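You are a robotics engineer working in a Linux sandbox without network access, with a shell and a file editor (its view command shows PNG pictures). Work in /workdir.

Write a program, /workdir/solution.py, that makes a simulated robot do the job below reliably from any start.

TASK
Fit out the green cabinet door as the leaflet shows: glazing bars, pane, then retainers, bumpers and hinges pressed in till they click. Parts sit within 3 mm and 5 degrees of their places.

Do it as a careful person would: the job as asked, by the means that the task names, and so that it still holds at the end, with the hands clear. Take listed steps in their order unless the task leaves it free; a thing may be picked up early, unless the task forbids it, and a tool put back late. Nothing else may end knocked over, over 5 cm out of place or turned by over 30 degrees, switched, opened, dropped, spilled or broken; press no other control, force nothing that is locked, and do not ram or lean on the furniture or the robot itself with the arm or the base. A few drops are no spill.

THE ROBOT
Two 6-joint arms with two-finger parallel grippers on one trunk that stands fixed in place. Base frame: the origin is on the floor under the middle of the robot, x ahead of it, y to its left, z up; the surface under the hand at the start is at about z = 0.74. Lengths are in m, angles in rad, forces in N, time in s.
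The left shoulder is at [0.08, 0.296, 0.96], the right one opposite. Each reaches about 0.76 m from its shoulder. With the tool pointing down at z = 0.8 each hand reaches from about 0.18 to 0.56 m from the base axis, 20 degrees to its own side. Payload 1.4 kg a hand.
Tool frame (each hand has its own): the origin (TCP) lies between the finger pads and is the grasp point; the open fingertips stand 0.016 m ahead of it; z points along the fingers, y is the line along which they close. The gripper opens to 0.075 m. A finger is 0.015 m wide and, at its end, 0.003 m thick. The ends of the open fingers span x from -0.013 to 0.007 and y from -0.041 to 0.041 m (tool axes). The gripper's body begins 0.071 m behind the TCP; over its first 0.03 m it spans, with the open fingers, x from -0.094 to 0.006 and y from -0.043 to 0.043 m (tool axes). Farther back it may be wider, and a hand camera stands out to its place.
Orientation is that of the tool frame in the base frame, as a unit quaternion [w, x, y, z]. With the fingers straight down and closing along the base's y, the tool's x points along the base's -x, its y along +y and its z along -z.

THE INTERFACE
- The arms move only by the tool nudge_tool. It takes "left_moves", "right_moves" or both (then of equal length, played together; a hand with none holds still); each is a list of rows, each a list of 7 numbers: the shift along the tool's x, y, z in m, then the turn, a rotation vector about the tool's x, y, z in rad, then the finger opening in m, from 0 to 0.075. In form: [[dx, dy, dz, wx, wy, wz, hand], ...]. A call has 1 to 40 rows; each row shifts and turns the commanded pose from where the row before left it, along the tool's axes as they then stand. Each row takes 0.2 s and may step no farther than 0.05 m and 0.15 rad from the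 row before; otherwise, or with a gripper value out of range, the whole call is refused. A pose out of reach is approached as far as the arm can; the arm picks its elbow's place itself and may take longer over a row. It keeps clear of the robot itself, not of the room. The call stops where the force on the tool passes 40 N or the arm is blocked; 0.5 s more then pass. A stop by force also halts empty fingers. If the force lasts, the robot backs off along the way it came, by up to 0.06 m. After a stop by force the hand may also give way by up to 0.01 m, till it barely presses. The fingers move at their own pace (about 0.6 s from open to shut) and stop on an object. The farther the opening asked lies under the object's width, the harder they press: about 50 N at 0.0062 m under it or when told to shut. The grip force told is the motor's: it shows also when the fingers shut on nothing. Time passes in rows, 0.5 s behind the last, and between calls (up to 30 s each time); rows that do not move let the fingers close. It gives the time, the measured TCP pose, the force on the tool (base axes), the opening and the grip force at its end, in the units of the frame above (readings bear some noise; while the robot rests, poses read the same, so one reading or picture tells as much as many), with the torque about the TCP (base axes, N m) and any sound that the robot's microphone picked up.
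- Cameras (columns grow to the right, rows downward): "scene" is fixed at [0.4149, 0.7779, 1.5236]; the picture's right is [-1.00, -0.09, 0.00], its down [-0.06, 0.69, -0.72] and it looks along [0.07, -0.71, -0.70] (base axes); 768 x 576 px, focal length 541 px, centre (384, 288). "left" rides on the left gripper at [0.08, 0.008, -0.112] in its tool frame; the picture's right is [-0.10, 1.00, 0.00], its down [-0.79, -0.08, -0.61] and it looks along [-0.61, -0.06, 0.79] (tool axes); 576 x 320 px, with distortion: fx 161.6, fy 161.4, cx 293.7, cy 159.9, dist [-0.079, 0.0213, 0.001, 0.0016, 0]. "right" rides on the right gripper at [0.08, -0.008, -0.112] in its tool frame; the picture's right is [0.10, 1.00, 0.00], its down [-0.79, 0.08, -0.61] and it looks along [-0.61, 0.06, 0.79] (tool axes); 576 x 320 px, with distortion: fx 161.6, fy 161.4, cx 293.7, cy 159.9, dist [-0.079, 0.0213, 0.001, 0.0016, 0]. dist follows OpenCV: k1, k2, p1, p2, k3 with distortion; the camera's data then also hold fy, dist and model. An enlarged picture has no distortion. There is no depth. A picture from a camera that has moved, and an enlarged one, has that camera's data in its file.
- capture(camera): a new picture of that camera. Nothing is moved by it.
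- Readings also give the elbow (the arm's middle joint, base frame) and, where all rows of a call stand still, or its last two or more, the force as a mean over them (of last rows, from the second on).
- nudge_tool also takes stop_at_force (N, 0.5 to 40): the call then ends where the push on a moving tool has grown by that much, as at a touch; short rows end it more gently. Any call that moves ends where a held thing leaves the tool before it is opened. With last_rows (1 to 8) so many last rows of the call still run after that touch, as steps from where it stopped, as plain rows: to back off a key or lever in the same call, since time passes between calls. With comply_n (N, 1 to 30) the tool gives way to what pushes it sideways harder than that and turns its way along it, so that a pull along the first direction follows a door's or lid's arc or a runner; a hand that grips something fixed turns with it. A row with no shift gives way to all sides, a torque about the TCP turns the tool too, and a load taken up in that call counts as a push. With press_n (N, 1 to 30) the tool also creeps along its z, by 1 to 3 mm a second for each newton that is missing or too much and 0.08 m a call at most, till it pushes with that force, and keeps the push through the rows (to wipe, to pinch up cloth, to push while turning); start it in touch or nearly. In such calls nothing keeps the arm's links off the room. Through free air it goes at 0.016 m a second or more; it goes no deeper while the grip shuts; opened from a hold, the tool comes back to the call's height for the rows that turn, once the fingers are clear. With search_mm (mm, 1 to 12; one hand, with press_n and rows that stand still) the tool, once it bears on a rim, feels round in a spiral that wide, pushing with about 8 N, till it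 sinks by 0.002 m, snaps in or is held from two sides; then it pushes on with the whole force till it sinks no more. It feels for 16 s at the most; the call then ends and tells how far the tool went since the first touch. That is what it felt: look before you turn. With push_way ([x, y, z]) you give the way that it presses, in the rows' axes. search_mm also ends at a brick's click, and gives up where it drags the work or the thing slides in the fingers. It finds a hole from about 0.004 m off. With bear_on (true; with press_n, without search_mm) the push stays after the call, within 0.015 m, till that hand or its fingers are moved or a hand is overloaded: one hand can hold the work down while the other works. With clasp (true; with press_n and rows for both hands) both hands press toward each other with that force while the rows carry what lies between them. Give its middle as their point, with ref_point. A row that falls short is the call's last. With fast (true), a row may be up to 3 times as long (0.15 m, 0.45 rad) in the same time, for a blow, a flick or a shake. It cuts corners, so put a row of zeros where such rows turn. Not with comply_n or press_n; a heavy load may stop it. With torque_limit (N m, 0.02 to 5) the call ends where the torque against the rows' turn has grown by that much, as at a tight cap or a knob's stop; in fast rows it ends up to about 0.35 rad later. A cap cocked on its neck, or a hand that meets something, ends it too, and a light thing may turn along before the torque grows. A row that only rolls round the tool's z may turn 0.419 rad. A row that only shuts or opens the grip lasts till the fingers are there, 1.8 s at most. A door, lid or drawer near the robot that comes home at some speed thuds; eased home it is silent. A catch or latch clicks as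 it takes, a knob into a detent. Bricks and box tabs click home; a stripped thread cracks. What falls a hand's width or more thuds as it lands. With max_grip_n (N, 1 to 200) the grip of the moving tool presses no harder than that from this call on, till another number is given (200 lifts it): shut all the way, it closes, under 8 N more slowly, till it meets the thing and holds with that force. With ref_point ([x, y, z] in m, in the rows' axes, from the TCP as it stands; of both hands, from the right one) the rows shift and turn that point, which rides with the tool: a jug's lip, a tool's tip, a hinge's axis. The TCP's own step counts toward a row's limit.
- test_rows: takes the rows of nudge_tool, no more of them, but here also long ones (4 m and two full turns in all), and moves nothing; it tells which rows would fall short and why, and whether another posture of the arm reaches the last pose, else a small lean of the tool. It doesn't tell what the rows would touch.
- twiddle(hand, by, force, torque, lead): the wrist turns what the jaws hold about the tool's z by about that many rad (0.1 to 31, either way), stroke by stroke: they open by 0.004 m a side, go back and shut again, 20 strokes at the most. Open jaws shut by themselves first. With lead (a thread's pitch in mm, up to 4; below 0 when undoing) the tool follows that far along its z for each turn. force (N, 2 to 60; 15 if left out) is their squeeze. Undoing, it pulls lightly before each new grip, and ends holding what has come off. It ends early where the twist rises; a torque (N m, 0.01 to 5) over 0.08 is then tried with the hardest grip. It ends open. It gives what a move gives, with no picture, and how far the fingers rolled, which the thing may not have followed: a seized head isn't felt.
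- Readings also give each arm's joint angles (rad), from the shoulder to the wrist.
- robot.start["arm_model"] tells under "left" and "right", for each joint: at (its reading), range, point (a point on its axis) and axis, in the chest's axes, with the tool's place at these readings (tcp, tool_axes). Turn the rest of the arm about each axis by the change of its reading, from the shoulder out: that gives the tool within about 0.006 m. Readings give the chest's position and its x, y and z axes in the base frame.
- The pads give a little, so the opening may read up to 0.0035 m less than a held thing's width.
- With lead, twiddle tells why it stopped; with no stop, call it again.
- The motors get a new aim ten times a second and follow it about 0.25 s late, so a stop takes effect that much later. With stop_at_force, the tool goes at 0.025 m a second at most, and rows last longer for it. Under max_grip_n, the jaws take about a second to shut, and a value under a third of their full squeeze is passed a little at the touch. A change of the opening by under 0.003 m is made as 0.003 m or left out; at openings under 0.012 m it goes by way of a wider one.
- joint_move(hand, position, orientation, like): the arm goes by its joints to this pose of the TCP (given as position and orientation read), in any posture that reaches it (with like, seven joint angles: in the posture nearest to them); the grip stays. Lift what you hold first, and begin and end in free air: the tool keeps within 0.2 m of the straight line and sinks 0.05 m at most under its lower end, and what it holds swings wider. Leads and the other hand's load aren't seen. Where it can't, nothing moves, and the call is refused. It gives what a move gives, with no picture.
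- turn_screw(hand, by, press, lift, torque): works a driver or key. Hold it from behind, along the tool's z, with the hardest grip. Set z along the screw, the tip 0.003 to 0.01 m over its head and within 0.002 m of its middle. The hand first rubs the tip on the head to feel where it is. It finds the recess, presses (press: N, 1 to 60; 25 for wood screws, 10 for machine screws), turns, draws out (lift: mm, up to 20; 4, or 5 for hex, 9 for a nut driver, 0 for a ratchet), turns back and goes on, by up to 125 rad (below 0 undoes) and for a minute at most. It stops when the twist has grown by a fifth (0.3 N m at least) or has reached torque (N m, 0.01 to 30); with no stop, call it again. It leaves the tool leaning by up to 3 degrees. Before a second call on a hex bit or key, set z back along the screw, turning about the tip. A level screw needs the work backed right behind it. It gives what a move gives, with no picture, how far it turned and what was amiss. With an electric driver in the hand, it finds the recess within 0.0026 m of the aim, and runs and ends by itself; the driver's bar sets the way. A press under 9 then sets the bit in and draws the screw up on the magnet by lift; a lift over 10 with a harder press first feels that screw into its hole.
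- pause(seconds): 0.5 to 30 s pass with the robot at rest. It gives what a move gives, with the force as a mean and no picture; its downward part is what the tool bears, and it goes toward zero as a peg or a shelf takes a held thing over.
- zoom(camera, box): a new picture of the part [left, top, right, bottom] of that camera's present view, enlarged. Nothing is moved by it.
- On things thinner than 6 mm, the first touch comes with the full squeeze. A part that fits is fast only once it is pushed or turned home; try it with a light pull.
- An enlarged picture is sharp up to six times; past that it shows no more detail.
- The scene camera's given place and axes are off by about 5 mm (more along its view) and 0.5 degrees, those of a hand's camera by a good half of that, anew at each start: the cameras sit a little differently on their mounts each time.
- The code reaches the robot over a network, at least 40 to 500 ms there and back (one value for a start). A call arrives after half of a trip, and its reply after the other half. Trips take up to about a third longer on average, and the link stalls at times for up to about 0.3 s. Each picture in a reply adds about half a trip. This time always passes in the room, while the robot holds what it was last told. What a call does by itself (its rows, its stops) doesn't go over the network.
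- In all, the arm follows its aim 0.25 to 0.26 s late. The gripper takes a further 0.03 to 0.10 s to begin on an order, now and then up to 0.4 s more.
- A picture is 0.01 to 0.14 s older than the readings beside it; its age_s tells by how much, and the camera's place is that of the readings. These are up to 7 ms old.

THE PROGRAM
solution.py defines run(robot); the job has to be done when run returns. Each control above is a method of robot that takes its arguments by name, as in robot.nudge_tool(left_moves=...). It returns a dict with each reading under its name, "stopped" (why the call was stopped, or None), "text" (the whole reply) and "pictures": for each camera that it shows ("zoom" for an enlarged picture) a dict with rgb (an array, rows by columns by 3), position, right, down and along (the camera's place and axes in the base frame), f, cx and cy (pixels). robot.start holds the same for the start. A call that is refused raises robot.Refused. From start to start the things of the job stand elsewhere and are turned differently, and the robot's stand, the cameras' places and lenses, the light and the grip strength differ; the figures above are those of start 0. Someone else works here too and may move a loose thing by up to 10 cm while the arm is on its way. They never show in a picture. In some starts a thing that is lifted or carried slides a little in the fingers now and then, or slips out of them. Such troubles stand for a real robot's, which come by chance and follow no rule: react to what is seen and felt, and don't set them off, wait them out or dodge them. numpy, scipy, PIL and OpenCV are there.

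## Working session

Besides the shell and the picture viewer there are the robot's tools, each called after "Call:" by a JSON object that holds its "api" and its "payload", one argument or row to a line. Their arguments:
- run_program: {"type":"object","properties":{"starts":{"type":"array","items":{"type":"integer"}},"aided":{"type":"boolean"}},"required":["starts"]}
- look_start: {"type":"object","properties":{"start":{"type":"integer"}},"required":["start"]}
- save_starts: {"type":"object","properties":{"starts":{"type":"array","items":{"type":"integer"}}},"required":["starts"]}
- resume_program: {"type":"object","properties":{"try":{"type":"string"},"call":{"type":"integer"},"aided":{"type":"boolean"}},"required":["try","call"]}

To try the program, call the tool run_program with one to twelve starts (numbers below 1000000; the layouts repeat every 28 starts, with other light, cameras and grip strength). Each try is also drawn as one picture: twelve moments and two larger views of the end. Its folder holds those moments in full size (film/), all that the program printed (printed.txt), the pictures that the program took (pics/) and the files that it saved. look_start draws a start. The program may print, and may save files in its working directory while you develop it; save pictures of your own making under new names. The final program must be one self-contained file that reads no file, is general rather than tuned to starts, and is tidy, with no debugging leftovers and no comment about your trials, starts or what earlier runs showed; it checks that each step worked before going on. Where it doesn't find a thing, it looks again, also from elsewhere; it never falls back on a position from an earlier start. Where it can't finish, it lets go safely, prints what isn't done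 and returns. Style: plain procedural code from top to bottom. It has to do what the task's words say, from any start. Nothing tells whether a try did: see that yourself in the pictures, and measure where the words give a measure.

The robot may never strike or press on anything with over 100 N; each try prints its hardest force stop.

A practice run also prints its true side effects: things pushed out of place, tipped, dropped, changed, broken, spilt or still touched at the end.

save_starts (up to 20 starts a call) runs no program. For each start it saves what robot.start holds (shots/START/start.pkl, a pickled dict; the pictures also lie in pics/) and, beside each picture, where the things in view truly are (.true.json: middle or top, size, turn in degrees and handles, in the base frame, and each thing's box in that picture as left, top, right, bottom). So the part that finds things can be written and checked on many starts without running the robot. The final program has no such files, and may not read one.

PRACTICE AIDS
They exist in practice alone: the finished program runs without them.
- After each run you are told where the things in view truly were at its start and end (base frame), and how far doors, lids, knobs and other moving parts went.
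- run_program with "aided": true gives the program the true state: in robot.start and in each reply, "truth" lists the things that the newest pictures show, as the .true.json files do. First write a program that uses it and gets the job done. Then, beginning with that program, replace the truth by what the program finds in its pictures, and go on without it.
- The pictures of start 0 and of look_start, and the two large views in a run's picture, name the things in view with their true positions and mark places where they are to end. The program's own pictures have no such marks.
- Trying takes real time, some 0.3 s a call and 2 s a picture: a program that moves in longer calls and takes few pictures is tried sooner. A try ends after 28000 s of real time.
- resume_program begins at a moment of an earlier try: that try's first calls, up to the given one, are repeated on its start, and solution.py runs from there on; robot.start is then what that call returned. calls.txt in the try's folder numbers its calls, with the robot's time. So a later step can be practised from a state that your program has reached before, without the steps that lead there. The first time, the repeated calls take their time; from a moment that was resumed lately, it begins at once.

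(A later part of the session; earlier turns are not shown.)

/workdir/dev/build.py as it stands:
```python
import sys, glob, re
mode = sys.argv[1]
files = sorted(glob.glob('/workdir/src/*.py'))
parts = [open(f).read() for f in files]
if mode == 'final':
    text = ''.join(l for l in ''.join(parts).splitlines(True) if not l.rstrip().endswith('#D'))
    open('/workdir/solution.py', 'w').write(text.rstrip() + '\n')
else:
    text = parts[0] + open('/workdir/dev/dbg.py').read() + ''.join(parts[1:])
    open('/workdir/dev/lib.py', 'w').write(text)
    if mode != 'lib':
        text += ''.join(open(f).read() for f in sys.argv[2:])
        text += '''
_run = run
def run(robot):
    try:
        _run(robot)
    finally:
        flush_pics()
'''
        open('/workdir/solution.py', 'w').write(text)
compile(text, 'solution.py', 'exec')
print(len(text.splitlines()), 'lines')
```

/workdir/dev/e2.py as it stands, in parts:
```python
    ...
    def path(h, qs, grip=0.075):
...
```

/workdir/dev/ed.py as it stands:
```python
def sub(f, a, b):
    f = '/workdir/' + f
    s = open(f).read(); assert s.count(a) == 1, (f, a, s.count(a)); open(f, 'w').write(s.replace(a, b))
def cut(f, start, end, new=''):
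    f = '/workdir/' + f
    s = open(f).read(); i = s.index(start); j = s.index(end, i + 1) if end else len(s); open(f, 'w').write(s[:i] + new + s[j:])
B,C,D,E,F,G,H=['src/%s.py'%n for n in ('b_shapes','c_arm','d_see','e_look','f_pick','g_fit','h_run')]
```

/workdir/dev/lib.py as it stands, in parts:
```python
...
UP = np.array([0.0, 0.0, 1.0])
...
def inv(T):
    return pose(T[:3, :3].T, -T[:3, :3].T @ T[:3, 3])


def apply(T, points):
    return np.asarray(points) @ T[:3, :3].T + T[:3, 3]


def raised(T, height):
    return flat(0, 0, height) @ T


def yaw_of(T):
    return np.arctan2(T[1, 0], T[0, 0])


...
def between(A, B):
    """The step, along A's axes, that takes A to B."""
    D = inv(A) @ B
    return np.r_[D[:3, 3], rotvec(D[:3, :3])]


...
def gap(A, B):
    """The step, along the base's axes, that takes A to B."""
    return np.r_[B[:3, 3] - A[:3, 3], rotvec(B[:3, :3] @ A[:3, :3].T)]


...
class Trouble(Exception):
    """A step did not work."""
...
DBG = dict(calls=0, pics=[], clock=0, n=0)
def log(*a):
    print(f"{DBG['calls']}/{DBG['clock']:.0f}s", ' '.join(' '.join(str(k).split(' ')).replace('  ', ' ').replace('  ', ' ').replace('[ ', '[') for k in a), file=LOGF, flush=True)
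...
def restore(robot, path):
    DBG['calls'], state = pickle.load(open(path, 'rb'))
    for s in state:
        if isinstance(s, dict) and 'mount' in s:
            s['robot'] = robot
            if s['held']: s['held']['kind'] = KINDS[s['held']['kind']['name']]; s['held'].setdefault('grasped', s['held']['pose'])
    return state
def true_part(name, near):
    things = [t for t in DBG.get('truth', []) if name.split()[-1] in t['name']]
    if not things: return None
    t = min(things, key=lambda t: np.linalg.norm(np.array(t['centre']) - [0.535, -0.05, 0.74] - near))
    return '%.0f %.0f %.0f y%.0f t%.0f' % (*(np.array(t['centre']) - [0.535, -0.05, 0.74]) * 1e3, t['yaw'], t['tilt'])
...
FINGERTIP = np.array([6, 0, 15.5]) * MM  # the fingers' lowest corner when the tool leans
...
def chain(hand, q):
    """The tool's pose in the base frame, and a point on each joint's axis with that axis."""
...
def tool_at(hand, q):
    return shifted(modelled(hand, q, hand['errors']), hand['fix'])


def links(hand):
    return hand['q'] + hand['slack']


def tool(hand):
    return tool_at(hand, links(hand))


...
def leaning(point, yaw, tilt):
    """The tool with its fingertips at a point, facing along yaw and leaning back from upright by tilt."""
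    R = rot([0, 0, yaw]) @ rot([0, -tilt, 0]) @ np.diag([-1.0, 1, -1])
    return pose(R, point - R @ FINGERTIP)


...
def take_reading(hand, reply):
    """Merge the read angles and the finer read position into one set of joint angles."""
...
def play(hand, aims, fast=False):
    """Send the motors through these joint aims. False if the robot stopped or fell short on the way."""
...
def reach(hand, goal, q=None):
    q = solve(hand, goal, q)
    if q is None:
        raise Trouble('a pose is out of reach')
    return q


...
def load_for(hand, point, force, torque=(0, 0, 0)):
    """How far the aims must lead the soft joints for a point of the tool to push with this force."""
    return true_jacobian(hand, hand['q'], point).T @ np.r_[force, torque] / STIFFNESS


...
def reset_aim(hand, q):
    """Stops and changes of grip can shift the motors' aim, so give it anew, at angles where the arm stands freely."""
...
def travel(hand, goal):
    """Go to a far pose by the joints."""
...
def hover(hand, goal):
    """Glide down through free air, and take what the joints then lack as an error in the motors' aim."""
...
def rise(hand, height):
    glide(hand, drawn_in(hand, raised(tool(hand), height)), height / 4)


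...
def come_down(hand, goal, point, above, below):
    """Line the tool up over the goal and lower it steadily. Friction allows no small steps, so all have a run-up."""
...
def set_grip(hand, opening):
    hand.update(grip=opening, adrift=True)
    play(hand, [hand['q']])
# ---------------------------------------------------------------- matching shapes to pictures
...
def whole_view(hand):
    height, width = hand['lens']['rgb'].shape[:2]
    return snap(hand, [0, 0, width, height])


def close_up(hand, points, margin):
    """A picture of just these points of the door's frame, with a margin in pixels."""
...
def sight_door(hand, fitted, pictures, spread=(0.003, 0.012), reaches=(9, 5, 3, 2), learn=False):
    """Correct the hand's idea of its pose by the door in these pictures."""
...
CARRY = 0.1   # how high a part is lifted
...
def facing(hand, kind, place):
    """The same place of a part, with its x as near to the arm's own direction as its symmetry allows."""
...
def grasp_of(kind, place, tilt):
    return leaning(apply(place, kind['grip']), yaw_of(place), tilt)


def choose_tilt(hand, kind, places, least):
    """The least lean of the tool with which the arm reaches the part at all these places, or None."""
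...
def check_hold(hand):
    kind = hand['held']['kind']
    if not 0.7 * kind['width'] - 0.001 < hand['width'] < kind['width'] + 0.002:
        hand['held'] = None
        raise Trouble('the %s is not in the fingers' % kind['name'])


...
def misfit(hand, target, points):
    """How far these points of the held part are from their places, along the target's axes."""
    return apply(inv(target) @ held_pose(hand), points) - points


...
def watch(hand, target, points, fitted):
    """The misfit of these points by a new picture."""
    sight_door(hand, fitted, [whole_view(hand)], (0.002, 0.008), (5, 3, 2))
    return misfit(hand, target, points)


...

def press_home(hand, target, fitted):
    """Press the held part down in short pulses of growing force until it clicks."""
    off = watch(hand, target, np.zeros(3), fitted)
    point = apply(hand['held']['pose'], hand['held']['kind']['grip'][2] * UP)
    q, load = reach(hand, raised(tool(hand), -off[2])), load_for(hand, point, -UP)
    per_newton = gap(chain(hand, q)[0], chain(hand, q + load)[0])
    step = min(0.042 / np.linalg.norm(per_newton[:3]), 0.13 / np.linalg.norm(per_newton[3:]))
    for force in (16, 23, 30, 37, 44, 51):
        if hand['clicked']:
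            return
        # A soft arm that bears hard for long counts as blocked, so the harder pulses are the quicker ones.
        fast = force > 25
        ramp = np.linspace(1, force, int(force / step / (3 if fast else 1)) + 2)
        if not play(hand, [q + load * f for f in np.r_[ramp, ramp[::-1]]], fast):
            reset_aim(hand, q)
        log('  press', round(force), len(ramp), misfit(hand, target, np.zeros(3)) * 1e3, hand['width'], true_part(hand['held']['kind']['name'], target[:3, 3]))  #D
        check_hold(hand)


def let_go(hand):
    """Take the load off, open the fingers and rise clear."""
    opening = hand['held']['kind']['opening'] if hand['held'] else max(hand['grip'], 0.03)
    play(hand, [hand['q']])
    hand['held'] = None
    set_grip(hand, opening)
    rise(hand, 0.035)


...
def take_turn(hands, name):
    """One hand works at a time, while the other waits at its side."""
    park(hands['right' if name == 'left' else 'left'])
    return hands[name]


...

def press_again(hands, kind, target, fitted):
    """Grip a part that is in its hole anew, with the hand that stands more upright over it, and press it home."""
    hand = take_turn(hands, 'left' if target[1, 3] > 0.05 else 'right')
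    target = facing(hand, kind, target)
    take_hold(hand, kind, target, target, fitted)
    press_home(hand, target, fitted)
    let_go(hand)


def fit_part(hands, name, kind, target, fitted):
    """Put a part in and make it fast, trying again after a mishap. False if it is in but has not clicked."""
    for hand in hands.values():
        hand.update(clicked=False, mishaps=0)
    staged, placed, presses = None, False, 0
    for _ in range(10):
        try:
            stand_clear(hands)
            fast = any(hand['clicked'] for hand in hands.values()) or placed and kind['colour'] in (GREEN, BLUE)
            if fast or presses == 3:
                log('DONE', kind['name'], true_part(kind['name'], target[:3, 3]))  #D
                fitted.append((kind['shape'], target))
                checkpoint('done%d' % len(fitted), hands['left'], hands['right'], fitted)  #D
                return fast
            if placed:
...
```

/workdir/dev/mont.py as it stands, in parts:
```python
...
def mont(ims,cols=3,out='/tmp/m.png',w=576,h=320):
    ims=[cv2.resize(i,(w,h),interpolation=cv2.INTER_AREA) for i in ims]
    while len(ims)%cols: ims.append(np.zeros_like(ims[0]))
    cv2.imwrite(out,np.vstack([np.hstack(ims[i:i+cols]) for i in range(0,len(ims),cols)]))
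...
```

Call:
{"api": "run_program", "payload": {
  "starts": [117],
  "aided": true
}}

```text
start 117: the program ran to its end; ended at 957 s after 629 calls; force stops 0; side effects: none; picture: runs/039_start117/film.png
truly, at the start (base frame, m): long glazing bar middle [0.462, 0.194, 0.746], turned -3.0 degrees; short glazing bar middle [0.443, 0.243, 0.746], turned -97.0 degrees; short glazing bar middle [0.49, 0.284, 0.746], turned -91.0 degrees; clear pane middle [0.577, -0.406, 0.757], turned -28.0 degrees; glass retainer middle [0.423, 0.384, 0.758], turned -65.0 degrees; glass retainer middle [0.47, 0.406, 0.758], turned -65.0 degrees; glass retainer middle [0.517, 0.428, 0.758], turned -65.0 degrees; glass retainer middle [0.443, 0.341, 0.758], turned -65.0 degrees; stem bumper middle [0.49, 0.363, 0.757], turned -65.0 degrees; stem bumper middle [0.537, 0.385, 0.757], turned -65.0 degrees; cup hinge middle [0.614, 0.26, 0.78], turned -97.0 degrees; cup hinge middle [0.608, 0.401, 0.78], turned -83.0 degrees; green door frame middle [0.535, -0.05, 0.751], turned -90.0 degrees; fittings block middle [0.48, 0.384, 0.748], turned -65.0 degrees
truly, at the end (base frame, m): long glazing bar middle [0.535, -0.049, 0.751], turned -90.0 degrees; short glazing bar middle [0.535, -0.009, 0.751], turned -90.0 degrees; short glazing bar middle [0.536, -0.091, 0.751], turned -90.0 degrees; clear pane middle [0.534, -0.05, 0.774], turned 90.0 degrees; glass retainer middle [0.535, -0.187, 0.765], turned -123.0 degrees; glass retainer middle [0.535, 0.087, 0.765], turned -103.0 degrees; glass retainer middle [0.448, -0.05, 0.765], turned -120.0 degrees; glass retainer middle [0.622, -0.05, 0.765], turned -103.0 degrees; stem bumper middle [0.43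, -0.205, 0.763], turned -125.0 degrees; stem bumper middle [0.43, 0.105, 0.763], turned -103.0 degrees; cup hinge middle [0.642, 0.06, 0.79], turned -90.0 degrees; cup hinge middle [0.642, -0.16, 0.79], turned -90.0 degrees; fittings block middle [0.475, 0.384, 0.748], turned -65.0 degrees
```

```bash
cd /workdir; ls runs/038_start117 runs/038_start117/pics | head -20; ls runs/038_start117/pics | wc -l; cat runs/038_start117/printed.txt | head -30; grep -n joint_move runs/038_start117/calls.txt | tr '\n' ';'
```

```text
runs/038_start117:
calls.txt
film
film.png
pics
printed.txt
solution.py

runs/038_start117/pics:
000_left.json
000_left.png
000_right.json
000_right.png
000_scene.json
000_scene.png
004_zoom.json
004_zoom.png
006_zoom.json
006_zoom.png
008_zoom.json
556
Trying again: the retainer is not in the fingers.
Not done: a bumper is in its hole but did not click.
Trying again: a part slipped out of the left hand.
Trying again: a pose is out of reach.
Trying again: a pose is out of reach.
Trying again: a pose is out of reach.
Trying again: a pose is out of reach.
Trying again: a pose is out of reach.
Trying again: a pose is out of reach.
Trying again: a pose is out of reach.
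Trying again: a pose is out of reach.
Trying again: a pose is out of reach.
Trying again: the hinge is no longer where it was.
Stopped: the hinge could not be fitted. Not done: hinge.
57:57 91.5 s joint_move;71:71 113.4 s joint_move;116:116 175.8 s joint_move;134:134 206.3 s joint_move;187:187 278.6 s joint_move;205:205 305.4 s joint_move;248:248 363.0 s joint_move;256:256 376.1 s joint_move;268:268 393.6 s joint_move;294:294 439.1 s joint_move;300:300 451.2 s joint_move;312:312 470.7 s joint_move;336:336 508.0 s joint_move;351:351 534.2 s joint_move;372:372 566.6 s joint_move;389:389 592.4 s joint_move;410:410 625.0 s joint_move;426:426 648.8 s joint_move;431:431 654.8 s joint_move;442:442 671.0 s joint_move;462:462 700.9 s joint_move;467:467 708.5 s joint_move;481:481 730.0 s joint_move;504:504 766.6 s joint_move;519:519 789.7 s joint_move;536:536 818.0 s joint_move;544:544 826.3 s joint_move;561:561 850.2 s joint_move;563:563 853.0 s joint_move;569:569 860.6 s joint_move;587:587 885.9 s joint_move;589:589 888.6 s joint_move;595:595 895.6 s joint_move;614:614 922.7 s joint_move;616:616 925.4 s joint_move;621:621 932.5 s joint_move;626:626 939.1 s joint_move;643:643 966.0 s joint_move;663:663 995.5 s joint_move;677:677 1019.6 s joint_move;681:681 1027.2 s joint_move;696:696 1049.8 s joint_move;717:717 1083.4 s joint_move;820:820 1244.8 s joint_move;
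```

```bash
cd /workdir; grep "PICK\|press\|DONE\|!!\|width" runs/039_start117/log.txt | grep -A8 "PICK left bumper" | cut -c1-170; cat dev/clicks.py; python3 dev/clicks.py 33 37 39 | tail -40
```

```text
441/663s PICK left bumper [-49.4 414.4 5.9] yaw 8 tilt 40
450/679s  width 0.0147 57.9 [13.9 -0.2 27.1]
466/704s  press 16 5 [0.6 -0.3 2. ] 0.0147 -105 -155 24 y-125 t1
467/708s  !! None ['heard: snap']
467/708s  press 23 7 [-0.1 -0.4 0.1] 0.0147 -105 -154 23 y-125 t0
473/716s DONE bumper -105 -154 23 y-125 t0
477/721s PICK left bumper [-3.8 435.1 5.9] yaw 10 tilt 29
487/738s  width 0.0146 57.5 [12.9 -0.9 29.3]
504/762s  press 16 4 [0.6 0.5 0.9] 0.0146 -105 156 24 y-103 t1
505/764s  press 23 4 [0.3 0.6 0.5] 0.0146 -105 156 24 y-103 t1
506/766s  !! None ['heard: snap']
506/766s  press 30 3 [0.5 0.6 -0.9] 0.0146 -105 156 23 y-103 t1
512/774s DONE bumper -105 156 23 y-103 t0
516/777s PICK left hinge [70.1 453.7 0.1] yaw 8 tilt 29
528/796s  width 0.0174 58.1 [27.6 0.5 46.4]
import re,glob,sys
for r in sys.argv[1].split(','):
  for f in sorted(glob.glob('/workdir/runs/%03d_*/log.txt'%int(r)),key=lambda f:int(f.split('start')[1].split('/')[0])):
    out=[]; cur=''; 
    for l in open(f):
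        if ' press ' in l: cur=cur.rstrip('0123456789')+l.split()[2] if not cur.endswith(('b','F')) else cur+l.split()[2]
        if 'PRESS AGAIN' in l: cur+='+'
        if '!!' in l and 'blocked' in l: cur=cur.rstrip('0123456789')+'b'
        if '!!' in l and 'force on' in l: cur=cur.rstrip('0123456789')+'F'
        if ' DONE' in l:
            if any(k in l for k in ('retainer','bumper','hinge')): out.append((cur or '0').ljust(9))
            cur=''
    print(f[14:25].ljust(12),*out)
033_start56  bbbb44    23        23        16        23        30        30        23       
033_start57  16        16        30        37        23        23        16        bb37     
033_start58  16        16        23        23        bb37      30        30        23       
033_start59  b30       b30       23        23        bb37      23        16        23       
033_start60  23        16        30        30        16        23        16        23       
033_start61  16        b23       23        30        16        16        23        23       
033_start62  b23       bb30      16        23        23        30        30        16       
033_start63  bb30      b23       23        16        23        23        23        b30      
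033_start64  bb30      16        30        23        16        23        b37       23       
033_start65  16        b23       16        16        16        30        30        23       
033_start66  bb37      23        30        16        b30       37        23        16       
033_start67  b23       16        30        23        b30       30        b30       bb37     
```

```bash
cd /workdir; sed -n 510,570p runs/038_start117/calls.txt | awk '{printf "%s:%s:%s ", $1,$2,substr($4,1,4)}'; echo; sed -n 420,445p runs/038_start117/calls.txt | awk '{printf "%s:%s:%s ", $1,$2,substr($4,1,4)}'; echo; cat dev/mont.py; ls runs/038_start117/pics | grep "^5[1-6].*png" | tr '\n' ' '
```

```text
510:777.6:zoom 511:779.4:nudg 512:779.6:zoom 513:781.2:nudg 514:783.6:nudg 515:785.0:nudg 516:786.6:nudg 517:788.4:nudg 518:788.6:zoom 519:789.7:join 520:793.1:nudg 521:795.4:nudg 522:795.7:zoom 523:796.0:zoom 524:798.0:nudg 525:800.9:nudg 526:801.2:zoom 527:803.4:nudg 528:803.7:zoom 529:804.2:zoom 530:806.9:nudg 531:809.3:nudg 532:811.2:nudg 533:813.2:nudg 534:815.3:nudg 535:817.0:nudg 536:818.0:join 537:819.0:nudg 538:819.9:nudg 539:821.9:nudg 540:822.1:zoom 541:822.5:zoom 542:825.1:nudg 543:825.4:test 544:826.3:join 545:827.7:nudg 546:829.9:nudg 547:830.1:zoom 548:830.8:zoom 549:832.5:nudg 550:832.7:zoom 551:833.4:zoom 552:834.9:nudg 553:837.3:nudg 554:838.2:nudg 555:838.4:zoom 556:841.1:nudg 557:843.5:nudg 558:845.5:nudg 559:847.6:nudg 560:849.2:nudg 561:850.2:join 562:852.0:nudg 563:853.0:join 564:853.9:nudg 565:855.4:nudg 566:857.3:nudg 567:859.3:nudg 568:859.6:test 569:860.6:join 570:861.9:nudg 
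420:640.5:nudg 421:642.0:nudg 422:642.9:nudg 423:644.1:nudg 424:645.8:nudg 425:647.8:nudg 426:648.8:join 427:651.5:nudg 428:651.8:zoom 429:652.4:test 430:653.8:nudg 431:654.8:join 432:657.7:nudg 433:659.9:nudg 434:660.1:zoom 435:661.9:nudg 436:662.1:zoom 437:664.7:nudg 438:666.2:nudg 439:667.8:nudg 440:669.5:nudg 441:669.8:zoom 442:671.0:join 443:675.9:nudg 444:678.3:nudg 445:678.5:zoom 
import sys,cv2,numpy as np
def mont(ims,cols=3,out='/tmp/m.png',w=576,h=320):
    ims=[cv2.resize(i,(w,h),interpolation=cv2.INTER_AREA) for i in ims]
    while len(ims)%cols: ims.append(np.zeros_like(ims[0]))
    cv2.imwrite(out,np.vstack([np.hstack(ims[i:i+cols]) for i in range(0,len(ims),cols)]))
if __name__=='__main__':
    ims=[]
    for f in sys.argv[2:]:
        i=cv2.imread(f); cv2.putText(i,f.split('/')[-1],(4,14),0,.45,(0,255,255),1); ims.append(i)
    mont(ims,int(sys.argv[1]),w=ims[0].shape[1] if ims[0].shape[1]<600 else 576,h=int(ims[0].shape[0]*min(576,ims[0].shape[1])/ims[0].shape[1]))
513_zoom.png 519_zoom.png 521_zoom.png 529_zoom.png 533_zoom.png 534_zoom.png 540_zoom.png 542_zoom.png 544_zoom.png 545_zoom.png 551_zoom.png 552_zoom.png 556_zoom.png 560_zoom.png 562_zoom.png 569_zoom.png 
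```

```bash
cd /workdir; cat > dev/calls_pics.py <<'EOF'
import sys, glob, cv2
sys.path.insert(0, '/workdir/dev')
from mont import mont
d = '/workdir/runs/' + sys.argv[1]
calls = [int(l.split()[0]) for l in open(d + '/calls.txt') if 'zoom' in l]
pics = sorted(glob.glob(d + '/pics/*_zoom.png'), key=lambda f: int(f.split('/')[-1].split('_')[0]))
assert len(calls) == len(pics), (len(calls), len(pics))
m = dict(zip(calls, pics)); ims = []
for c in sys.argv[3:]:
    i = cv2.imread(m[int(c)]); cv2.putText(i, c, (4, 14), 0, .5, (0, 255, 255), 1); ims.append(i)
mont(ims, int(sys.argv[2]))
EOF
python3 dev/calls_pics.py 038_start117 3 512 518 523 526 528 529 541 548 551
```

```text
(no output)
```

View /tmp/m.png

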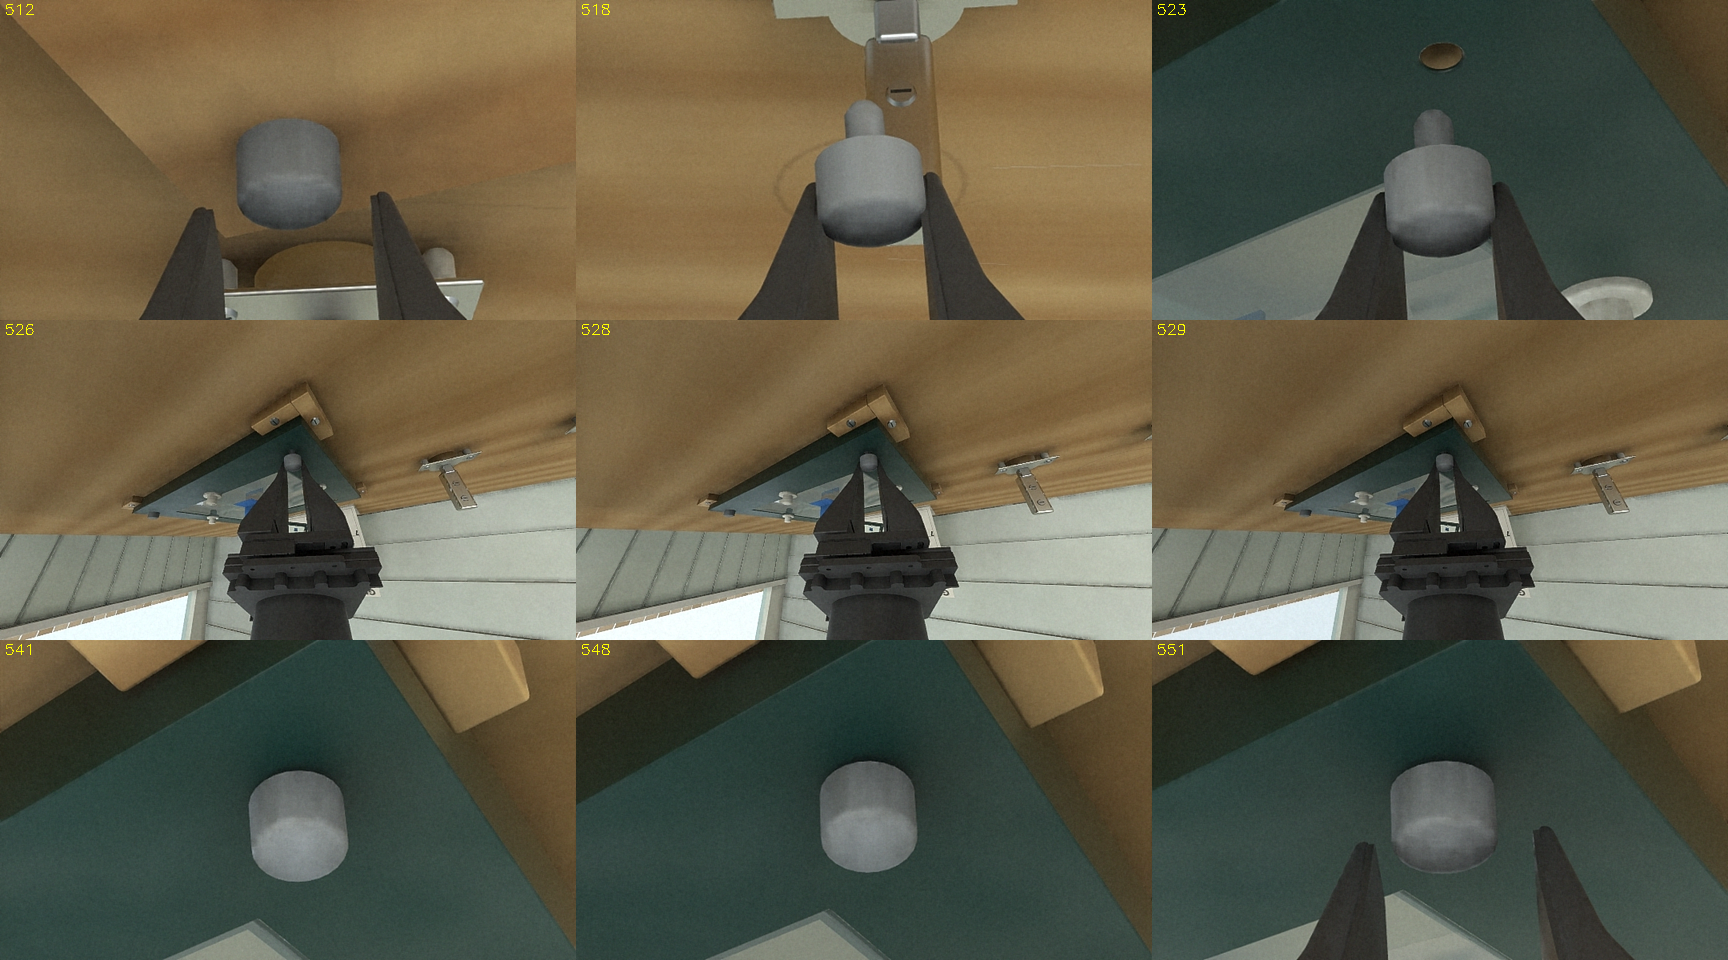

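```bash
cd /workdir; ls runs/039_start117/ck_*; cat dev/e18.py; cat > dev/e22.py <<'EOF'

def run(robot):
    left, right, target, fitted = restore(robot, '/workdir/runs/039_start117/ck_carried9.pkl')
    DBG['hands'] = dict(left=left, right=right)
    hand = left
    r = robot.pause(seconds=0.5)
    log('text', r['text'][-900:])
    take_reading(hand, r); hand['slack'] *= 0
    hand.update(aim=hand['q'], aim_pose=chain(hand, hand['q'])[0], fix=np.zeros(6))
    reset_aim(hand, hand['q'])
    sight_door(hand, fitted, [whole_view(hand)])
    log('truth', [t for t in DBG['truth'] if 'bumper' in t['name']])
    off = watch(hand, target, np.zeros(3), fitted)
    point = apply(hand['held']['pose'], hand['held']['kind']['grip'][2] * UP)
    q, load = reach(hand, raised(tool(hand), -off[2])), load_for(hand, point, -UP)
    log('off', off * 1e3, 'load', load * 1e3)
    for force in (5, 10, 15, 20, 25, 30, 35, 40, 45):
        ok = play(hand, np.linspace(hand['aim'], q + load * force, 4)[1:])
        log('F', force, ok, hand['reply']['left_wrist_force'], hand['reply']['left_wrist_torque'], misfit(hand, target, np.zeros(3)) * 1e3, hand['width'], (hand['aim'] - hand['q']) * 1e3, true_part('bumper', target[:3, 3]), hand['clicked'])
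        if not ok or hand['clicked']: break
    play(hand, [q])
    whole_view(hand)
    log('truth', [t for t in DBG['truth'] if 'bumper' in t['name']])
EOF
python3 dev/build.py dev dev/e22.py
```

```text
runs/039_start117/ck_carried0.pkl
runs/039_start117/ck_carried1.pkl
runs/039_start117/ck_carried10.pkl
runs/039_start117/ck_carried11.pkl
runs/039_start117/ck_carried2.pkl
runs/039_start117/ck_carried3.pkl
runs/039_start117/ck_carried4.pkl
runs/039_start117/ck_carried5.pkl
runs/039_start117/ck_carried6.pkl
runs/039_start117/ck_carried7.pkl
runs/039_start117/ck_carried8.pkl
runs/039_start117/ck_carried9.pkl
runs/039_start117/ck_done1.pkl
runs/039_start117/ck_done10.pkl
runs/039_start117/ck_done11.pkl
runs/039_start117/ck_done12.pkl
runs/039_start117/ck_done2.pkl
runs/039_start117/ck_done3.pkl
runs/039_start117/ck_done4.pkl
runs/039_start117/ck_done5.pkl
runs/039_start117/ck_done6.pkl
runs/039_start117/ck_done7.pkl
runs/039_start117/ck_done8.pkl
runs/039_start117/ck_done9.pkl


def run(robot):
    state = find_checkpoint(robot, RUN)
    hands = DBG['hands'] = dict(left=state[0], right=state[1])
    for hand in hands.values():
        hand.setdefault('mishaps', 0); hand['held'] and hand['held'].setdefault('allowance', np.zeros(2)); hand.setdefault('clicked', False)
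    fitted = state[-1]
    if len(state) == 4:
        hand = [h for h in hands.values() if h['held']][0]
        kind, target = hand['held']['kind'], state[2]
        seat = {GREEN: seat_bar, BLUE: seat_pane}.get(kind['colour'], seat_peg)
        for _ in range(4):
            if seat(hand, target, fitted) or hand['clicked']:
                break
            log('AGAIN')
        if seat is seat_peg:
            press_home(hand, target, fitted)
        let_go(hand)
        shows_in_place(hand, kind, target, fitted)
        fitted.append((kind['shape'], target))
    for name, part, target in STEPS[len(fitted):][:MORE]:
        fit_part(hands, name, KINDS[part], target, fitted)
    stand_clear(hands)
1520 lines
```

Call:
{"api": "resume_program", "payload": {
  "try": "038_start117",
  "call": 529,
  "aided": true
}}

```text
start 117: the program ran to its end; ended at 821 s after 14 calls; force stops 0; side effects: door bumper1 is still touched; picture: runs/040_start117/film.png
truly, at the start (base frame, m): long glazing bar middle [0.462, 0.194, 0.746], turned -3.0 degrees; short glazing bar middle [0.443, 0.243, 0.746], turned -97.0 degrees; short glazing bar middle [0.49, 0.284, 0.746], turned -91.0 degrees; clear pane middle [0.577, -0.406, 0.757], turned -28.0 degrees; glass retainer middle [0.423, 0.384, 0.758], turned -65.0 degrees; glass retainer middle [0.47, 0.406, 0.758], turned -65.0 degrees; glass retainer middle [0.517, 0.428, 0.758], turned -65.0 degrees; glass retainer middle [0.443, 0.341, 0.758], turned -65.0 degrees; stem bumper middle [0.49, 0.363, 0.757], turned -65.0 degrees; stem bumper middle [0.537, 0.385, 0.757], turned -65.0 degrees; cup hinge middle [0.614, 0.26, 0.78], turned -97.0 degrees; cup hinge middle [0.608, 0.401, 0.78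], turned -83.0 degrees; green door frame middle [0.535, -0.05, 0.751], turned -90.0 degrees; fittings block middle [0.48, 0.384, 0.748], turned -65.0 degrees
truly, at the end (base frame, m): long glazing bar middle [0.534, -0.049, 0.751], turned -90.0 degrees; short glazing bar middle [0.534, -0.091, 0.751], turned -90.0 degrees; short glazing bar middle [0.534, -0.008, 0.751], turned -90.0 degrees; clear pane middle [0.533, -0.05, 0.774], turned 90.0 degrees; glass retainer middle [0.534, -0.186, 0.765], turned -123.0 degrees; glass retainer middle [0.534, 0.088, 0.765], turned -102.0 degrees; glass retainer middle [0.447, -0.049, 0.765], turned -124.0 degrees; glass retainer middle [0.621, -0.049, 0.765], turned -103.0 degrees; stem bumper middle [0.429, -0.204, 0.763], turned -123.0 degrees; stem bumper middle [0.429, 0.106, 0.764], turned -97.0 degrees; cup hinge middle [0.614, 0.26, 0.78], turned -97.0 degrees; cup hinge middle [0.608, 0.401, 0.78], turned -83.0 degrees; green door frame middle [0.534, -0.049, 0.751], turned -90.0 degrees; fittings block middle [0.472, 0.383, 0.748], turned -65.0 degrees
```

```bash
cd /workdir; cut -c1-420 runs/040_start117/log.txt
```

```text
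492/0s text clock: 805.6
left_position: [0.4337, 0.1083, 0.7791]
left_orientation: [0.223, 0.22, 0.949, -0.04]
left_wrist_force: [2.3, -2.0, 1.3]
left_mean force: [1.79, -1.47, 0.98]
left_wrist_torque: [0.14, 0.05, 0.0]
left_grip_width: 0.0144
left_grip_force: 58.3
left_joint angles: [0.485, 0.579, 0.0, 1.953, 0.155, 1.607, 0.023]
left_elbow: [0.2051, 0.2229, 1.1811]
right_position: [0.3229, -0.4234, 0.9963]
right_orientation: [0.096, 0.207, 0.974, -0.019]
right_wrist_force: [-0.5, -0.2, 0.5]
right_mean force: [-0.02, -0.17, -0.22]
right_wrist_torque: [-0.02, 0.0, 0.0]
right_grip_width: 0.0237
right_grip_force: 0.0
right_joint angles: [-0.44, 0.058, 0.0, 1.688, 1.203, 1.564, -0.021]
right_elbow: [0.0919, -0.3148, 1.224]
chest position: [-0.0, -0.0001, 0.96]
chest axes: [[1.0, 0.0, 0.0], [0.0, 1.0, 0.0], [0.0, 0.0, 1.0]]
495/806s  door 0.83 373 [1.1 -0.7 0.3 -1.2 -1.6 -3.3]
495/806s truth [{'name': 'stem bumper', 'centre': [0.429, -0.204, 0.763], 'size': [0.016, 0.016, 0.022], 'yaw': -123.0, 'tilt': 0, 'foot_top_z': [0.752, 0.774]}, {'name': 'stem bumper', 'centre': [0.429, 0.106, 0.768], 'size': [0.016, 0.016, 0.022], 'yaw': -98.0, 'tilt': 2, 'foot_top_z': [0.757, 0.78]}]
496/806s  door 0.85 378 [-0. -0. -0. -0.2 0.1 0.2]
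496/806s off [3.5 1.3 1.8] load [0. 5.2 3.4 8. -0.4 0.1]
497/809s F 5 True [-0.2, -0.3, 4.2] [0.08, 0.06, 0.01] [2.3 1.3 -0. ] 0.0144 [0.3 26.2 18. 32.9 -2. 1.8] -106 156 27 y-98 t2 False
498/810s F 10 True [3.6, -1.4, 8.3] [-0.02, 0.0, -0.04] [1.7 1.4 -3.4] 0.0144 [-3. 44.1 31.7 82. -5.9 -0.1] -106 156 24 y-98 t2 False
499/812s F 15 True [3.5, -1.7, 13.6] [0.02, -0.03, 0.0] [-0. 1.4 -4.3] 0.0144 [-0.2 69.1 47.8 117. -6.8 1.2] -106 156 24 y-98 t2 False
500/813s F 20 True [3.8, -1.2, 16.9] [-0.03, -0.06, 0.0] [-4.1 1.5 -6.3] 0.0141 [-2.6 95.3 57.6 152.6 -9.3 4.2] -106 156 24 y-97 t2 False
501/815s F 25 True [0.9, 0.4, 20.9] [-0.21, -0.18, 0.02] [-5.2 1.8 -7. ] 0.0141 [-2.2 120.3 73.1 191.1 -13.2 6. ] -106 156 24 y-97 t2 False
502/816s F 30 True [3.7, -2.1, 25.3] [-0.19, -0.24, 0.02] [-8.3 1.8 -11.4] 0.0141 [0.7 136.5 88.5 229.2 -13.3 5. ] -106 156 24 y-97 t2 False
503/817s F 35 True [1.9, -1.3, 29.9] [-0.16, -0.31, 0.05] [-9.2 1.8 -11.6] 0.0141 [-0.4 162.1 105.7 265.1 -17.1 6.3] -106 156 24 y-97 t2 False
504/819s  !! stopped in row 3 (left hand): the arm was blocked (hand on something outside); the commanded pose is now the measured one []
504/819s F 40 False [-0.3, 0.9, 4.7] [-0.05, -0.15, 0.06] [3.9 1.3 -3. ] 0.0144 [0. 0. 0. 0. 0. 0.] -105 156 24 y-97 t1 False
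506/820s truth [{'name': 'stem bumper', 'centre': [0.429, -0.204, 0.763], 'size': [0.016, 0.016, 0.022], 'yaw': -123.0, 'tilt': 0, 'foot_top_z': [0.752, 0.774]}, {'name': 'stem bumper', 'centre': [0.429, 0.106, 0.764], 'size': [0.016, 0.016, 0.022], 'yaw': -97.0, 'tilt': 2, 'foot_top_z': [0.753, 0.776]}]
```

```bash
cd /workdir; cat > dev/e22.py <<'EOF'

def run(robot):
    left, right, target, fitted = restore(robot, '/workdir/runs/039_start117/ck_carried9.pkl')
    DBG['hands'] = dict(left=left, right=right)
    hand = left
    r = robot.pause(seconds=0.5)
    take_reading(hand, r); hand['slack'] *= 0
    hand.update(aim=hand['q'], aim_pose=chain(hand, hand['q'])[0], fix=np.zeros(6))
    reset_aim(hand, hand['q'])
    sight_door(hand, fitted, [whole_view(hand)])
    kind = hand['held']['kind']
    let_go(hand)
    set_grip(hand, 0.0)
    reset_aim(hand, hand['q'])
    top = apply(target, [0, 0, 0.0225])
    goal = leaning(top, yaw_of(target), np.radians(29))
    hover(hand, raised(goal, 0.012))
    sight_door(hand, fitted, [whole_view(hand)])
    come_down(hand, goal, FINGERTIP, 0.008, 0.003)
    sight_door(hand, fitted, [whole_view(hand)])
    close_up(hand, apply(target, kind['corners']), 12)
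    log('tip', (apply(tool(hand), FINGERTIP) - top) * 1e3, true_part('bumper', target[:3, 3]))
    q, load = links(hand), load_for(hand, FINGERTIP, -UP)
    T0, q0 = tool(hand), hand['q']
    for force in (5, 10, 15, 20, 25, 30, 35, 40, 45):
        ok = play(hand, np.linspace(hand['aim'], q + load * force, 4)[1:])
        sight_door(hand, fitted, [whole_view(hand)], (0.006, 0.03), (16, 9, 5, 3, 2))
        log('F', force, ok, hand['reply']['left_wrist_force'], hand['reply']['left_wrist_torque'], 'tip', (apply(tool(hand), FINGERTIP) - top) * 1e3, 'turn', between(T0, tool(hand))[3:] * 1e3, 'dq', (hand['q'] - q0) * 1e3, true_part('bumper', target[:3, 3]), hand['clicked'])
        if not ok or hand['clicked']: break
    play(hand, [q])
EOF
python3 dev/build.py dev dev/e22.py
```

```text
1527 lines
```

Call:
{"api": "resume_program", "payload": {
  "try": "038_start117",
  "call": 529,
  "aided": true
}}

```text
start 117: the program ran to its end; ended at 838 s after 29 calls; force stops 0; side effects: door bumper1 is still touched; picture: runs/041_start117/film.png
truly, at the start (base frame, m): long glazing bar middle [0.462, 0.194, 0.746], turned -3.0 degrees; short glazing bar middle [0.443, 0.243, 0.746], turned -97.0 degrees; short glazing bar middle [0.49, 0.284, 0.746], turned -91.0 degrees; clear pane middle [0.577, -0.406, 0.757], turned -28.0 degrees; glass retainer middle [0.423, 0.384, 0.758], turned -65.0 degrees; glass retainer middle [0.47, 0.406, 0.758], turned -65.0 degrees; glass retainer middle [0.517, 0.428, 0.758], turned -65.0 degrees; glass retainer middle [0.443, 0.341, 0.758], turned -65.0 degrees; stem bumper middle [0.49, 0.363, 0.757], turned -65.0 degrees; stem bumper middle [0.537, 0.385, 0.757], turned -65.0 degrees; cup hinge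 middle [0.614, 0.26, 0.78], turned -97.0 degrees; cup hinge middle [0.608, 0.401, 0.78], turned -83.0 degrees; green door frame middle [0.535, -0.05, 0.751], turned -90.0 degrees; fittings block middle [0.48, 0.384, 0.748], turned -65.0 degrees
truly, at the end (base frame, m): long glazing bar middle [0.534, -0.049, 0.751], turned -90.0 degrees; short glazing bar middle [0.534, -0.091, 0.751], turned -90.0 degrees; short glazing bar middle [0.534, -0.008, 0.751], turned -90.0 degrees; clear pane middle [0.533, -0.05, 0.774], turned 90.0 degrees; glass retainer middle [0.534, -0.186, 0.765], turned -123.0 degrees; glass retainer middle [0.534, 0.088, 0.765], turned -102.0 degrees; glass retainer middle [0.447, -0.049, 0.765], turned -124.0 degrees; glass retainer middle [0.621, -0.049, 0.765], turned -103.0 degrees; stem bumper middle [0.429, -0.204, 0.763], turned -123.0 degrees; stem bumper middle [0.429, 0.106, 0.763], turned -97.0 degrees; cup hinge middle [0.614, 0.26, 0.78], turned -97.0 degrees; cup hinge middle [0.608, 0.401, 0.78], turned -83.0 degrees; green door frame middle [0.534, -0.049, 0.751], turned -90.0 degrees; fittings block middle [0.472, 0.383, 0.748], turned -65.0 degrees
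```

```bash
cd /workdir; cut -c1-260 runs/041_start117/log.txt; cd runs/041_start117/my; ls *.jpg | tr '\n' ' '; python3 /workdir/dev/mont.py 2 $(ls *.jpg | sed -n '3,4p')
```

```text
495/806s  door 0.84 373 [0.8 -0.8 0.4 -1.6 -1.2 -3.1]
502/816s  door 0.8 413 [1. 1.1 0.5 -0.6 -1.3 1.4]
507/823s  door 0.81 393 [-0.3 -0. -0.2 -0.8 0.1 1.3]
508/823s tip [0.4 0.8 3.1] -105 155 24 y-97 t1
510/825s  door 0.81 392 [0.5 -0.3 0.6 -0.3 -2. 1.5]
510/825s F 5 True [-1.9, 1.7, 6.0] [-0.05, -0.17, 0.04] tip [0. 1. 3.3] turn [-1.3 1.5 -0.9] dq [0.4 -0.4 1.2 2.7 -2. -1.2] -105 155 24 y-97 t0 False
512/827s  door 0.8 388 [0.9 -0.4 0.2 -1.3 -2.8 -0.5]
512/827s F 10 True [0.5, 0.3, 9.3] [-0.03, -0.02, -0.01] tip [0.1 1. 3. ] turn [-1.2 1.6 -0.5] dq [0.5 -0.2 2.1 4.8 -0.5 -2.5] -106 155 24 y-97 t0 False
514/829s  door 0.8 387 [1.4 -0.9 0.7 -4.3 -7.5 0. ]
514/829s F 15 True [-2.0, 1.7, 14.6] [-0.09, -0.14, -0.01] tip [-0. 1. 2.9] turn [-1.4 2.1 -0.7] dq [1.7 1.2 0.8 13.8 0.6 -2.7] -106 155 24 y-97 t0 False
516/831s  door 0.8 386 [1.3 -0.8 1. -2.8 -3.3 0.8]
516/831s F 20 True [0.1, -0.9, 17.7] [-0.09, -0.12, 0.01] tip [-0.1 1.1 2.8] turn [-1.3 2.5 -0.7] dq [0.6 1.4 4. 15.1 1.1 -3.9] -106 155 24 y-97 t1 False
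518/833s  door 0.8 392 [2.9 -1.6 3.3 -6. -11.3 1.4]
518/833s F 25 True [-1.6, 1.5, 22.7] [-0.22, -0.33, 0.01] tip [0.4 0.9 2.4] turn [-2.3 4. -0.1] dq [-0. 9.7 4. 21.2 1.6 -5.8] -106 155 24 y-97 t3 False
519/835s  !! None ['heard: snap']
520/835s  door 0.8 393 [1.6 -0.9 2.5 -5.1 -7. -0.8]
520/835s F 30 True [-0.5, -0.1, 29.4] [-0.19, -0.33, -0.02] tip [-0.2 1.3 1.7] turn [-1.9 6.7 0.1] dq [-0.9 16.4 5.4 24.2 2.7 -5.9] -106 156 23 y-97 t0 True
0495.jpg 0502.jpg 0507.jpg 0508.jpg 0510.jpg 0512.jpg 0514.jpg 0516.jpg 0518.jpg 0520.jpg 
```

View /tmp/m.png

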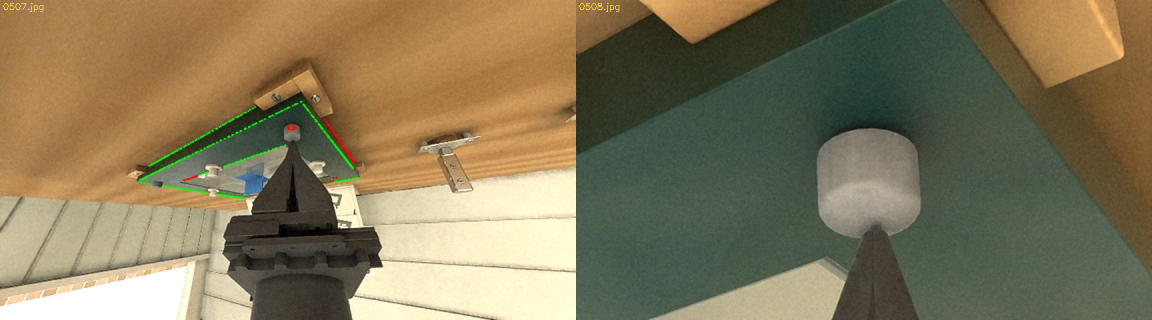

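```bash
cd /workdir; sed -n 405,430p runs/038_start117/calls.txt | awk '{printf "%s:%s:%s ", $1,$2,substr($4,1,4)}'; echo; python3 - <<'EOF'
import re,glob
# durations of the closing call and widths
import collections
w=collections.defaultdict(list)
for f in glob.glob('/workdir/runs/03[3-9]_*/log.txt'):
    calls={int(l.split()[0]):float(l.split()[1]) for l in open(f.replace('log.txt','calls.txt')) if l[0].isdigit()}
    for l in open(f):
        if 'PICK' in l: k=l.split()[3]
        if '  width' in l:
            n=int(l.split('/')[0]); w[k].append((float(l.split()[2]), float(l.split()[3]), round(calls[n]-calls[n-1],1)))
for k,v in w.items():
    print(k,len(v),'width',min(a for a,b,c in v),max(a for a,b,c in v),'force',min(b for a,b,c in v),'dur',sorted(collections.Counter(c for a,b,c in v).items()))
EOF
```

```text
405:618.9:nudg 406:620.8:nudg 407:621.1:zoom 408:621.5:zoom 409:624.1:nudg 410:625.0:join 411:628.4:nudg 412:628.6:zoom 413:629.3:test 414:632.2:nudg 415:634.4:nudg 416:634.6:zoom 417:636.4:nudg 418:636.6:zoom 419:638.2:nudg 420:640.5:nudg 421:642.0:nudg 422:642.9:nudg 423:644.1:nudg 424:645.8:nudg 425:647.8:nudg 426:648.8:join 427:651.5:nudg 428:651.8:zoom 429:652.4:test 430:653.8:nudg 
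long 52 width 0.0127 0.0133 force 49.5 dur [(0.8, 3), (0.9, 16), (1.0, 3), (1.3, 7), (1.4, 15), (1.5, 5), (1.6, 2), (1.7, 1)]
short 97 width 0.0126 0.0132 force 49.3 dur [(0.7, 1), (0.8, 7), (0.9, 16), (1.0, 8), (1.1, 2), (1.2, 5), (1.3, 8), (1.4, 29), (1.5, 11), (1.6, 4), (1.7, 4), (1.8, 2)]
pane 26 width 0.0024 0.0029 force 49.6 dur [(0.9, 6), (1.0, 2), (1.3, 4), (1.4, 9), (1.5, 3), (1.6, 1), (1.7, 1)]
retainer 96 width 0.0118 0.0127 force 49.4 dur [(0.8, 5), (0.9, 10), (1.0, 4), (1.1, 4), (1.2, 1), (1.3, 14), (1.4, 37), (1.5, 16), (1.6, 5)]
bumper 48 width 0.0139 0.0149 force 49.5 dur [(0.8, 2), (0.9, 5), (1.0, 1), (1.1, 2), (1.3, 8), (1.4, 21), (1.5, 8), (1.6, 1)]
hinge 72 width 0.0171 0.0175 force 49.4 dur [(0.7, 1), (0.8, 5), (0.9, 16), (1.0, 7), (1.1, 2), (1.2, 1), (1.3, 6), (1.4, 20), (1.5, 9), (1.6, 3), (1.7, 1), (1.8, 1)]
```

```bash
cd /workdir/dev; cat > /tmp/ed1.py <<'EOF'
from ed import *
sub(C, '''    hand.update(grip=opening, adrift=True)
    play(hand, [hand['q']])''', '''    hand.update(grip=opening, adrift=True)
    play(hand, [hand['q']] * 3)''')
cut(G, "def press_home(", "def let_go(", '''def pulse(hand, q, point):
    """From the angles q, press a point of the tool down in short pulses of growing force until something clicks."""
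    load = load_for(hand, point, -UP)
    per_newton = gap(chain(hand, q)[0], chain(hand, q + load)[0])
    step = min(0.042 / np.linalg.norm(per_newton[:3]), 0.13 / np.linalg.norm(per_newton[3:]))
    for force in (16, 23, 30, 37, 44, 51):
        if hand['clicked']:
            return
        # A soft arm that bears hard for long counts as blocked, so the harder pulses are the quicker ones.
        fast = force > 25
        ramp = np.linspace(1, force, int(force / step / (3 if fast else 1)) + 2)
        if not play(hand, [q + load * f for f in np.r_[ramp, ramp[::-1]]], fast):
            reset_aim(hand, q)
        log('  press', round(force), len(ramp), gap(tool_at(hand, q), tool(hand)) * 1e3, hand['width'], true_part(DBG.get('part', 'x'), tool(hand)[:3, 3]))  #D
        if hand['held']:
            check_hold(hand)


def press_home(hand, target, fitted):
    """Press the held part into its hole."""
    off = watch(hand, target, np.zeros(3), fitted)
    point = apply(hand['held']['pose'], hand['held']['kind']['grip'][2] * UP)
    pulse(hand, reach(hand, raised(tool(hand), -off[2])), point)


def press_top(hand, kind, target, fitted):
    """Press on top of a part that stands in its hole, with the tips of the shut fingers."""
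    head = kind['corners'][kind['corners'][:, 2] == kind['corners'][:, 2].max()]
    kind = dict(kind, grip=head.mean(0) + [-0.0015, 0, 0.0025])
    target = facing(hand, kind, target)
    tilt = choose_tilt(hand, kind, [target], 29)
    if tilt is None:
        raise Trouble('the %s is out of reach' % kind['name'])
    goal = grasp_of(kind, target, tilt)
    set_grip(hand, 0.0)
    travel(hand, raised(goal, CARRY))
    for _ in range(4):
        hover(hand, raised(goal, 0.012))
        sight_door(hand, fitted, [whole_view(hand)])
        come_down(hand, goal, FINGERTIP, 0.008, 0.004)
        sight_door(hand, fitted, [whole_view(hand)], (0.002, 0.008), (5, 3, 2))
        miss = apply(inv(target) @ tool(hand), FINGERTIP) - kind['grip']
        log('  top', kind['name'], round(np.degrees(tilt)), miss * 1e3); close_up(hand, apply(target, head), 12)  #D
        if np.linalg.norm(miss[:2]) < 0.0025:
            pulse(hand, links(hand), FINGERTIP)
            break
    rise(hand, 0.035)


''')
cut(H, "def press_again(", "def fit_part(", "")
sub(H, '''                press_again(hands, kind, target, fitted)
''', '''                press_top(take_turn(hands, 'left' if target[1, 3] > 0.05 else 'right'), kind, target, fitted)
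''')
sub(H, '''    staged, placed, presses = None, False, 0
''', '''    staged, placed, presses = None, False, 0
    DBG['part'] = kind['name']  #D
''')
EOF
PYTHONPATH=. python3 /tmp/ed1.py; cd ..; sed -n 715,745p runs/038_start117/calls.txt | awk '{printf "%s:%s ", $1,substr($4,1,4)}'; echo; sed -n 795,821p runs/038_start117/calls.txt | awk '{printf "%s:%s ", $1,substr($4,1,4)}'; echo; grep -n -A30 "left the tool" runs/031_start37/log.txt | grep "PICK\|TROUBLE\|DONE" | cut -c1-150 | head; grep -B12 "left the tool" runs/031_start37/log.txt | grep PICK; cat dev/raw.py
```

```text
715:zoom 716:nudg 717:join 718:nudg 719:nudg 720:zoom 721:nudg 722:zoom 723:nudg 724:zoom 725:nudg 726:zoom 727:nudg 728:zoom 729:nudg 730:zoom 731:nudg 732:zoom 733:nudg 734:zoom 735:nudg 736:zoom 737:nudg 738:zoom 739:nudg 740:zoom 741:nudg 742:zoom 743:nudg 744:zoom 745:nudg 
795:nudg 796:zoom 797:nudg 798:zoom 799:nudg 800:zoom 801:nudg 802:zoom 803:nudg 804:zoom 805:nudg 806:zoom 807:nudg 808:zoom 809:nudg 810:zoom 811:nudg 812:zoom 813:nudg 814:zoom 815:test 816:nudg 817:nudg 818:zoom 819:nudg 820:join 821:nudg 
400-560/908s TROUBLE a part slipped out of the left hand ['187 293 18 y-94 t92', '161 426 40 y-110 t0']
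402-569/920s PICK left hinge [155.7 430.9 0. ] yaw -21 tilt 50
415-600/976s PICK right hinge [-103.9 68.1 22. ] yaw 0 tilt 37
546/884s PICK left hinge [94.7 310.8 0.1] yaw -8 tilt 31
import sys
sys.path.insert(0, '/workdir/dev')
from lib import *
from mont import mont
# usage: raw.py COLS SCALE run/NNNN ...
cols, k = int(sys.argv[1]), float(sys.argv[2]); ims = []
for a in sys.argv[3:]:
    over = a.endswith('o'); r, n = a.rstrip('o').split('/')
    import glob
    r = glob.glob(f'/workdir/runs/{int(r.split("_")[0]):03d}_start{r.split("_")[1]}')[0]
    if over: im = cv2.resize(cv2.imread(f'{r}/my/{int(n):04d}.jpg'), (int(576 * k), int(320 * k)), interpolation=cv2.INTER_AREA)
    else: im = cv2.resize(np.clip(load_pic(f'{r}/my/{int(n):04d}.pkl')[0]['rgb'], 0, 255).astype(np.uint8)[..., ::-1], (int(576 * k), int(320 * k)), interpolation=cv2.INTER_CUBIC)
    cv2.putText(im, a, (4, 14), 0, .45, (0, 255, 255), 1); ims.append(im)
mont(ims, cols, w=int(576 * k), h=int(320 * k))
```

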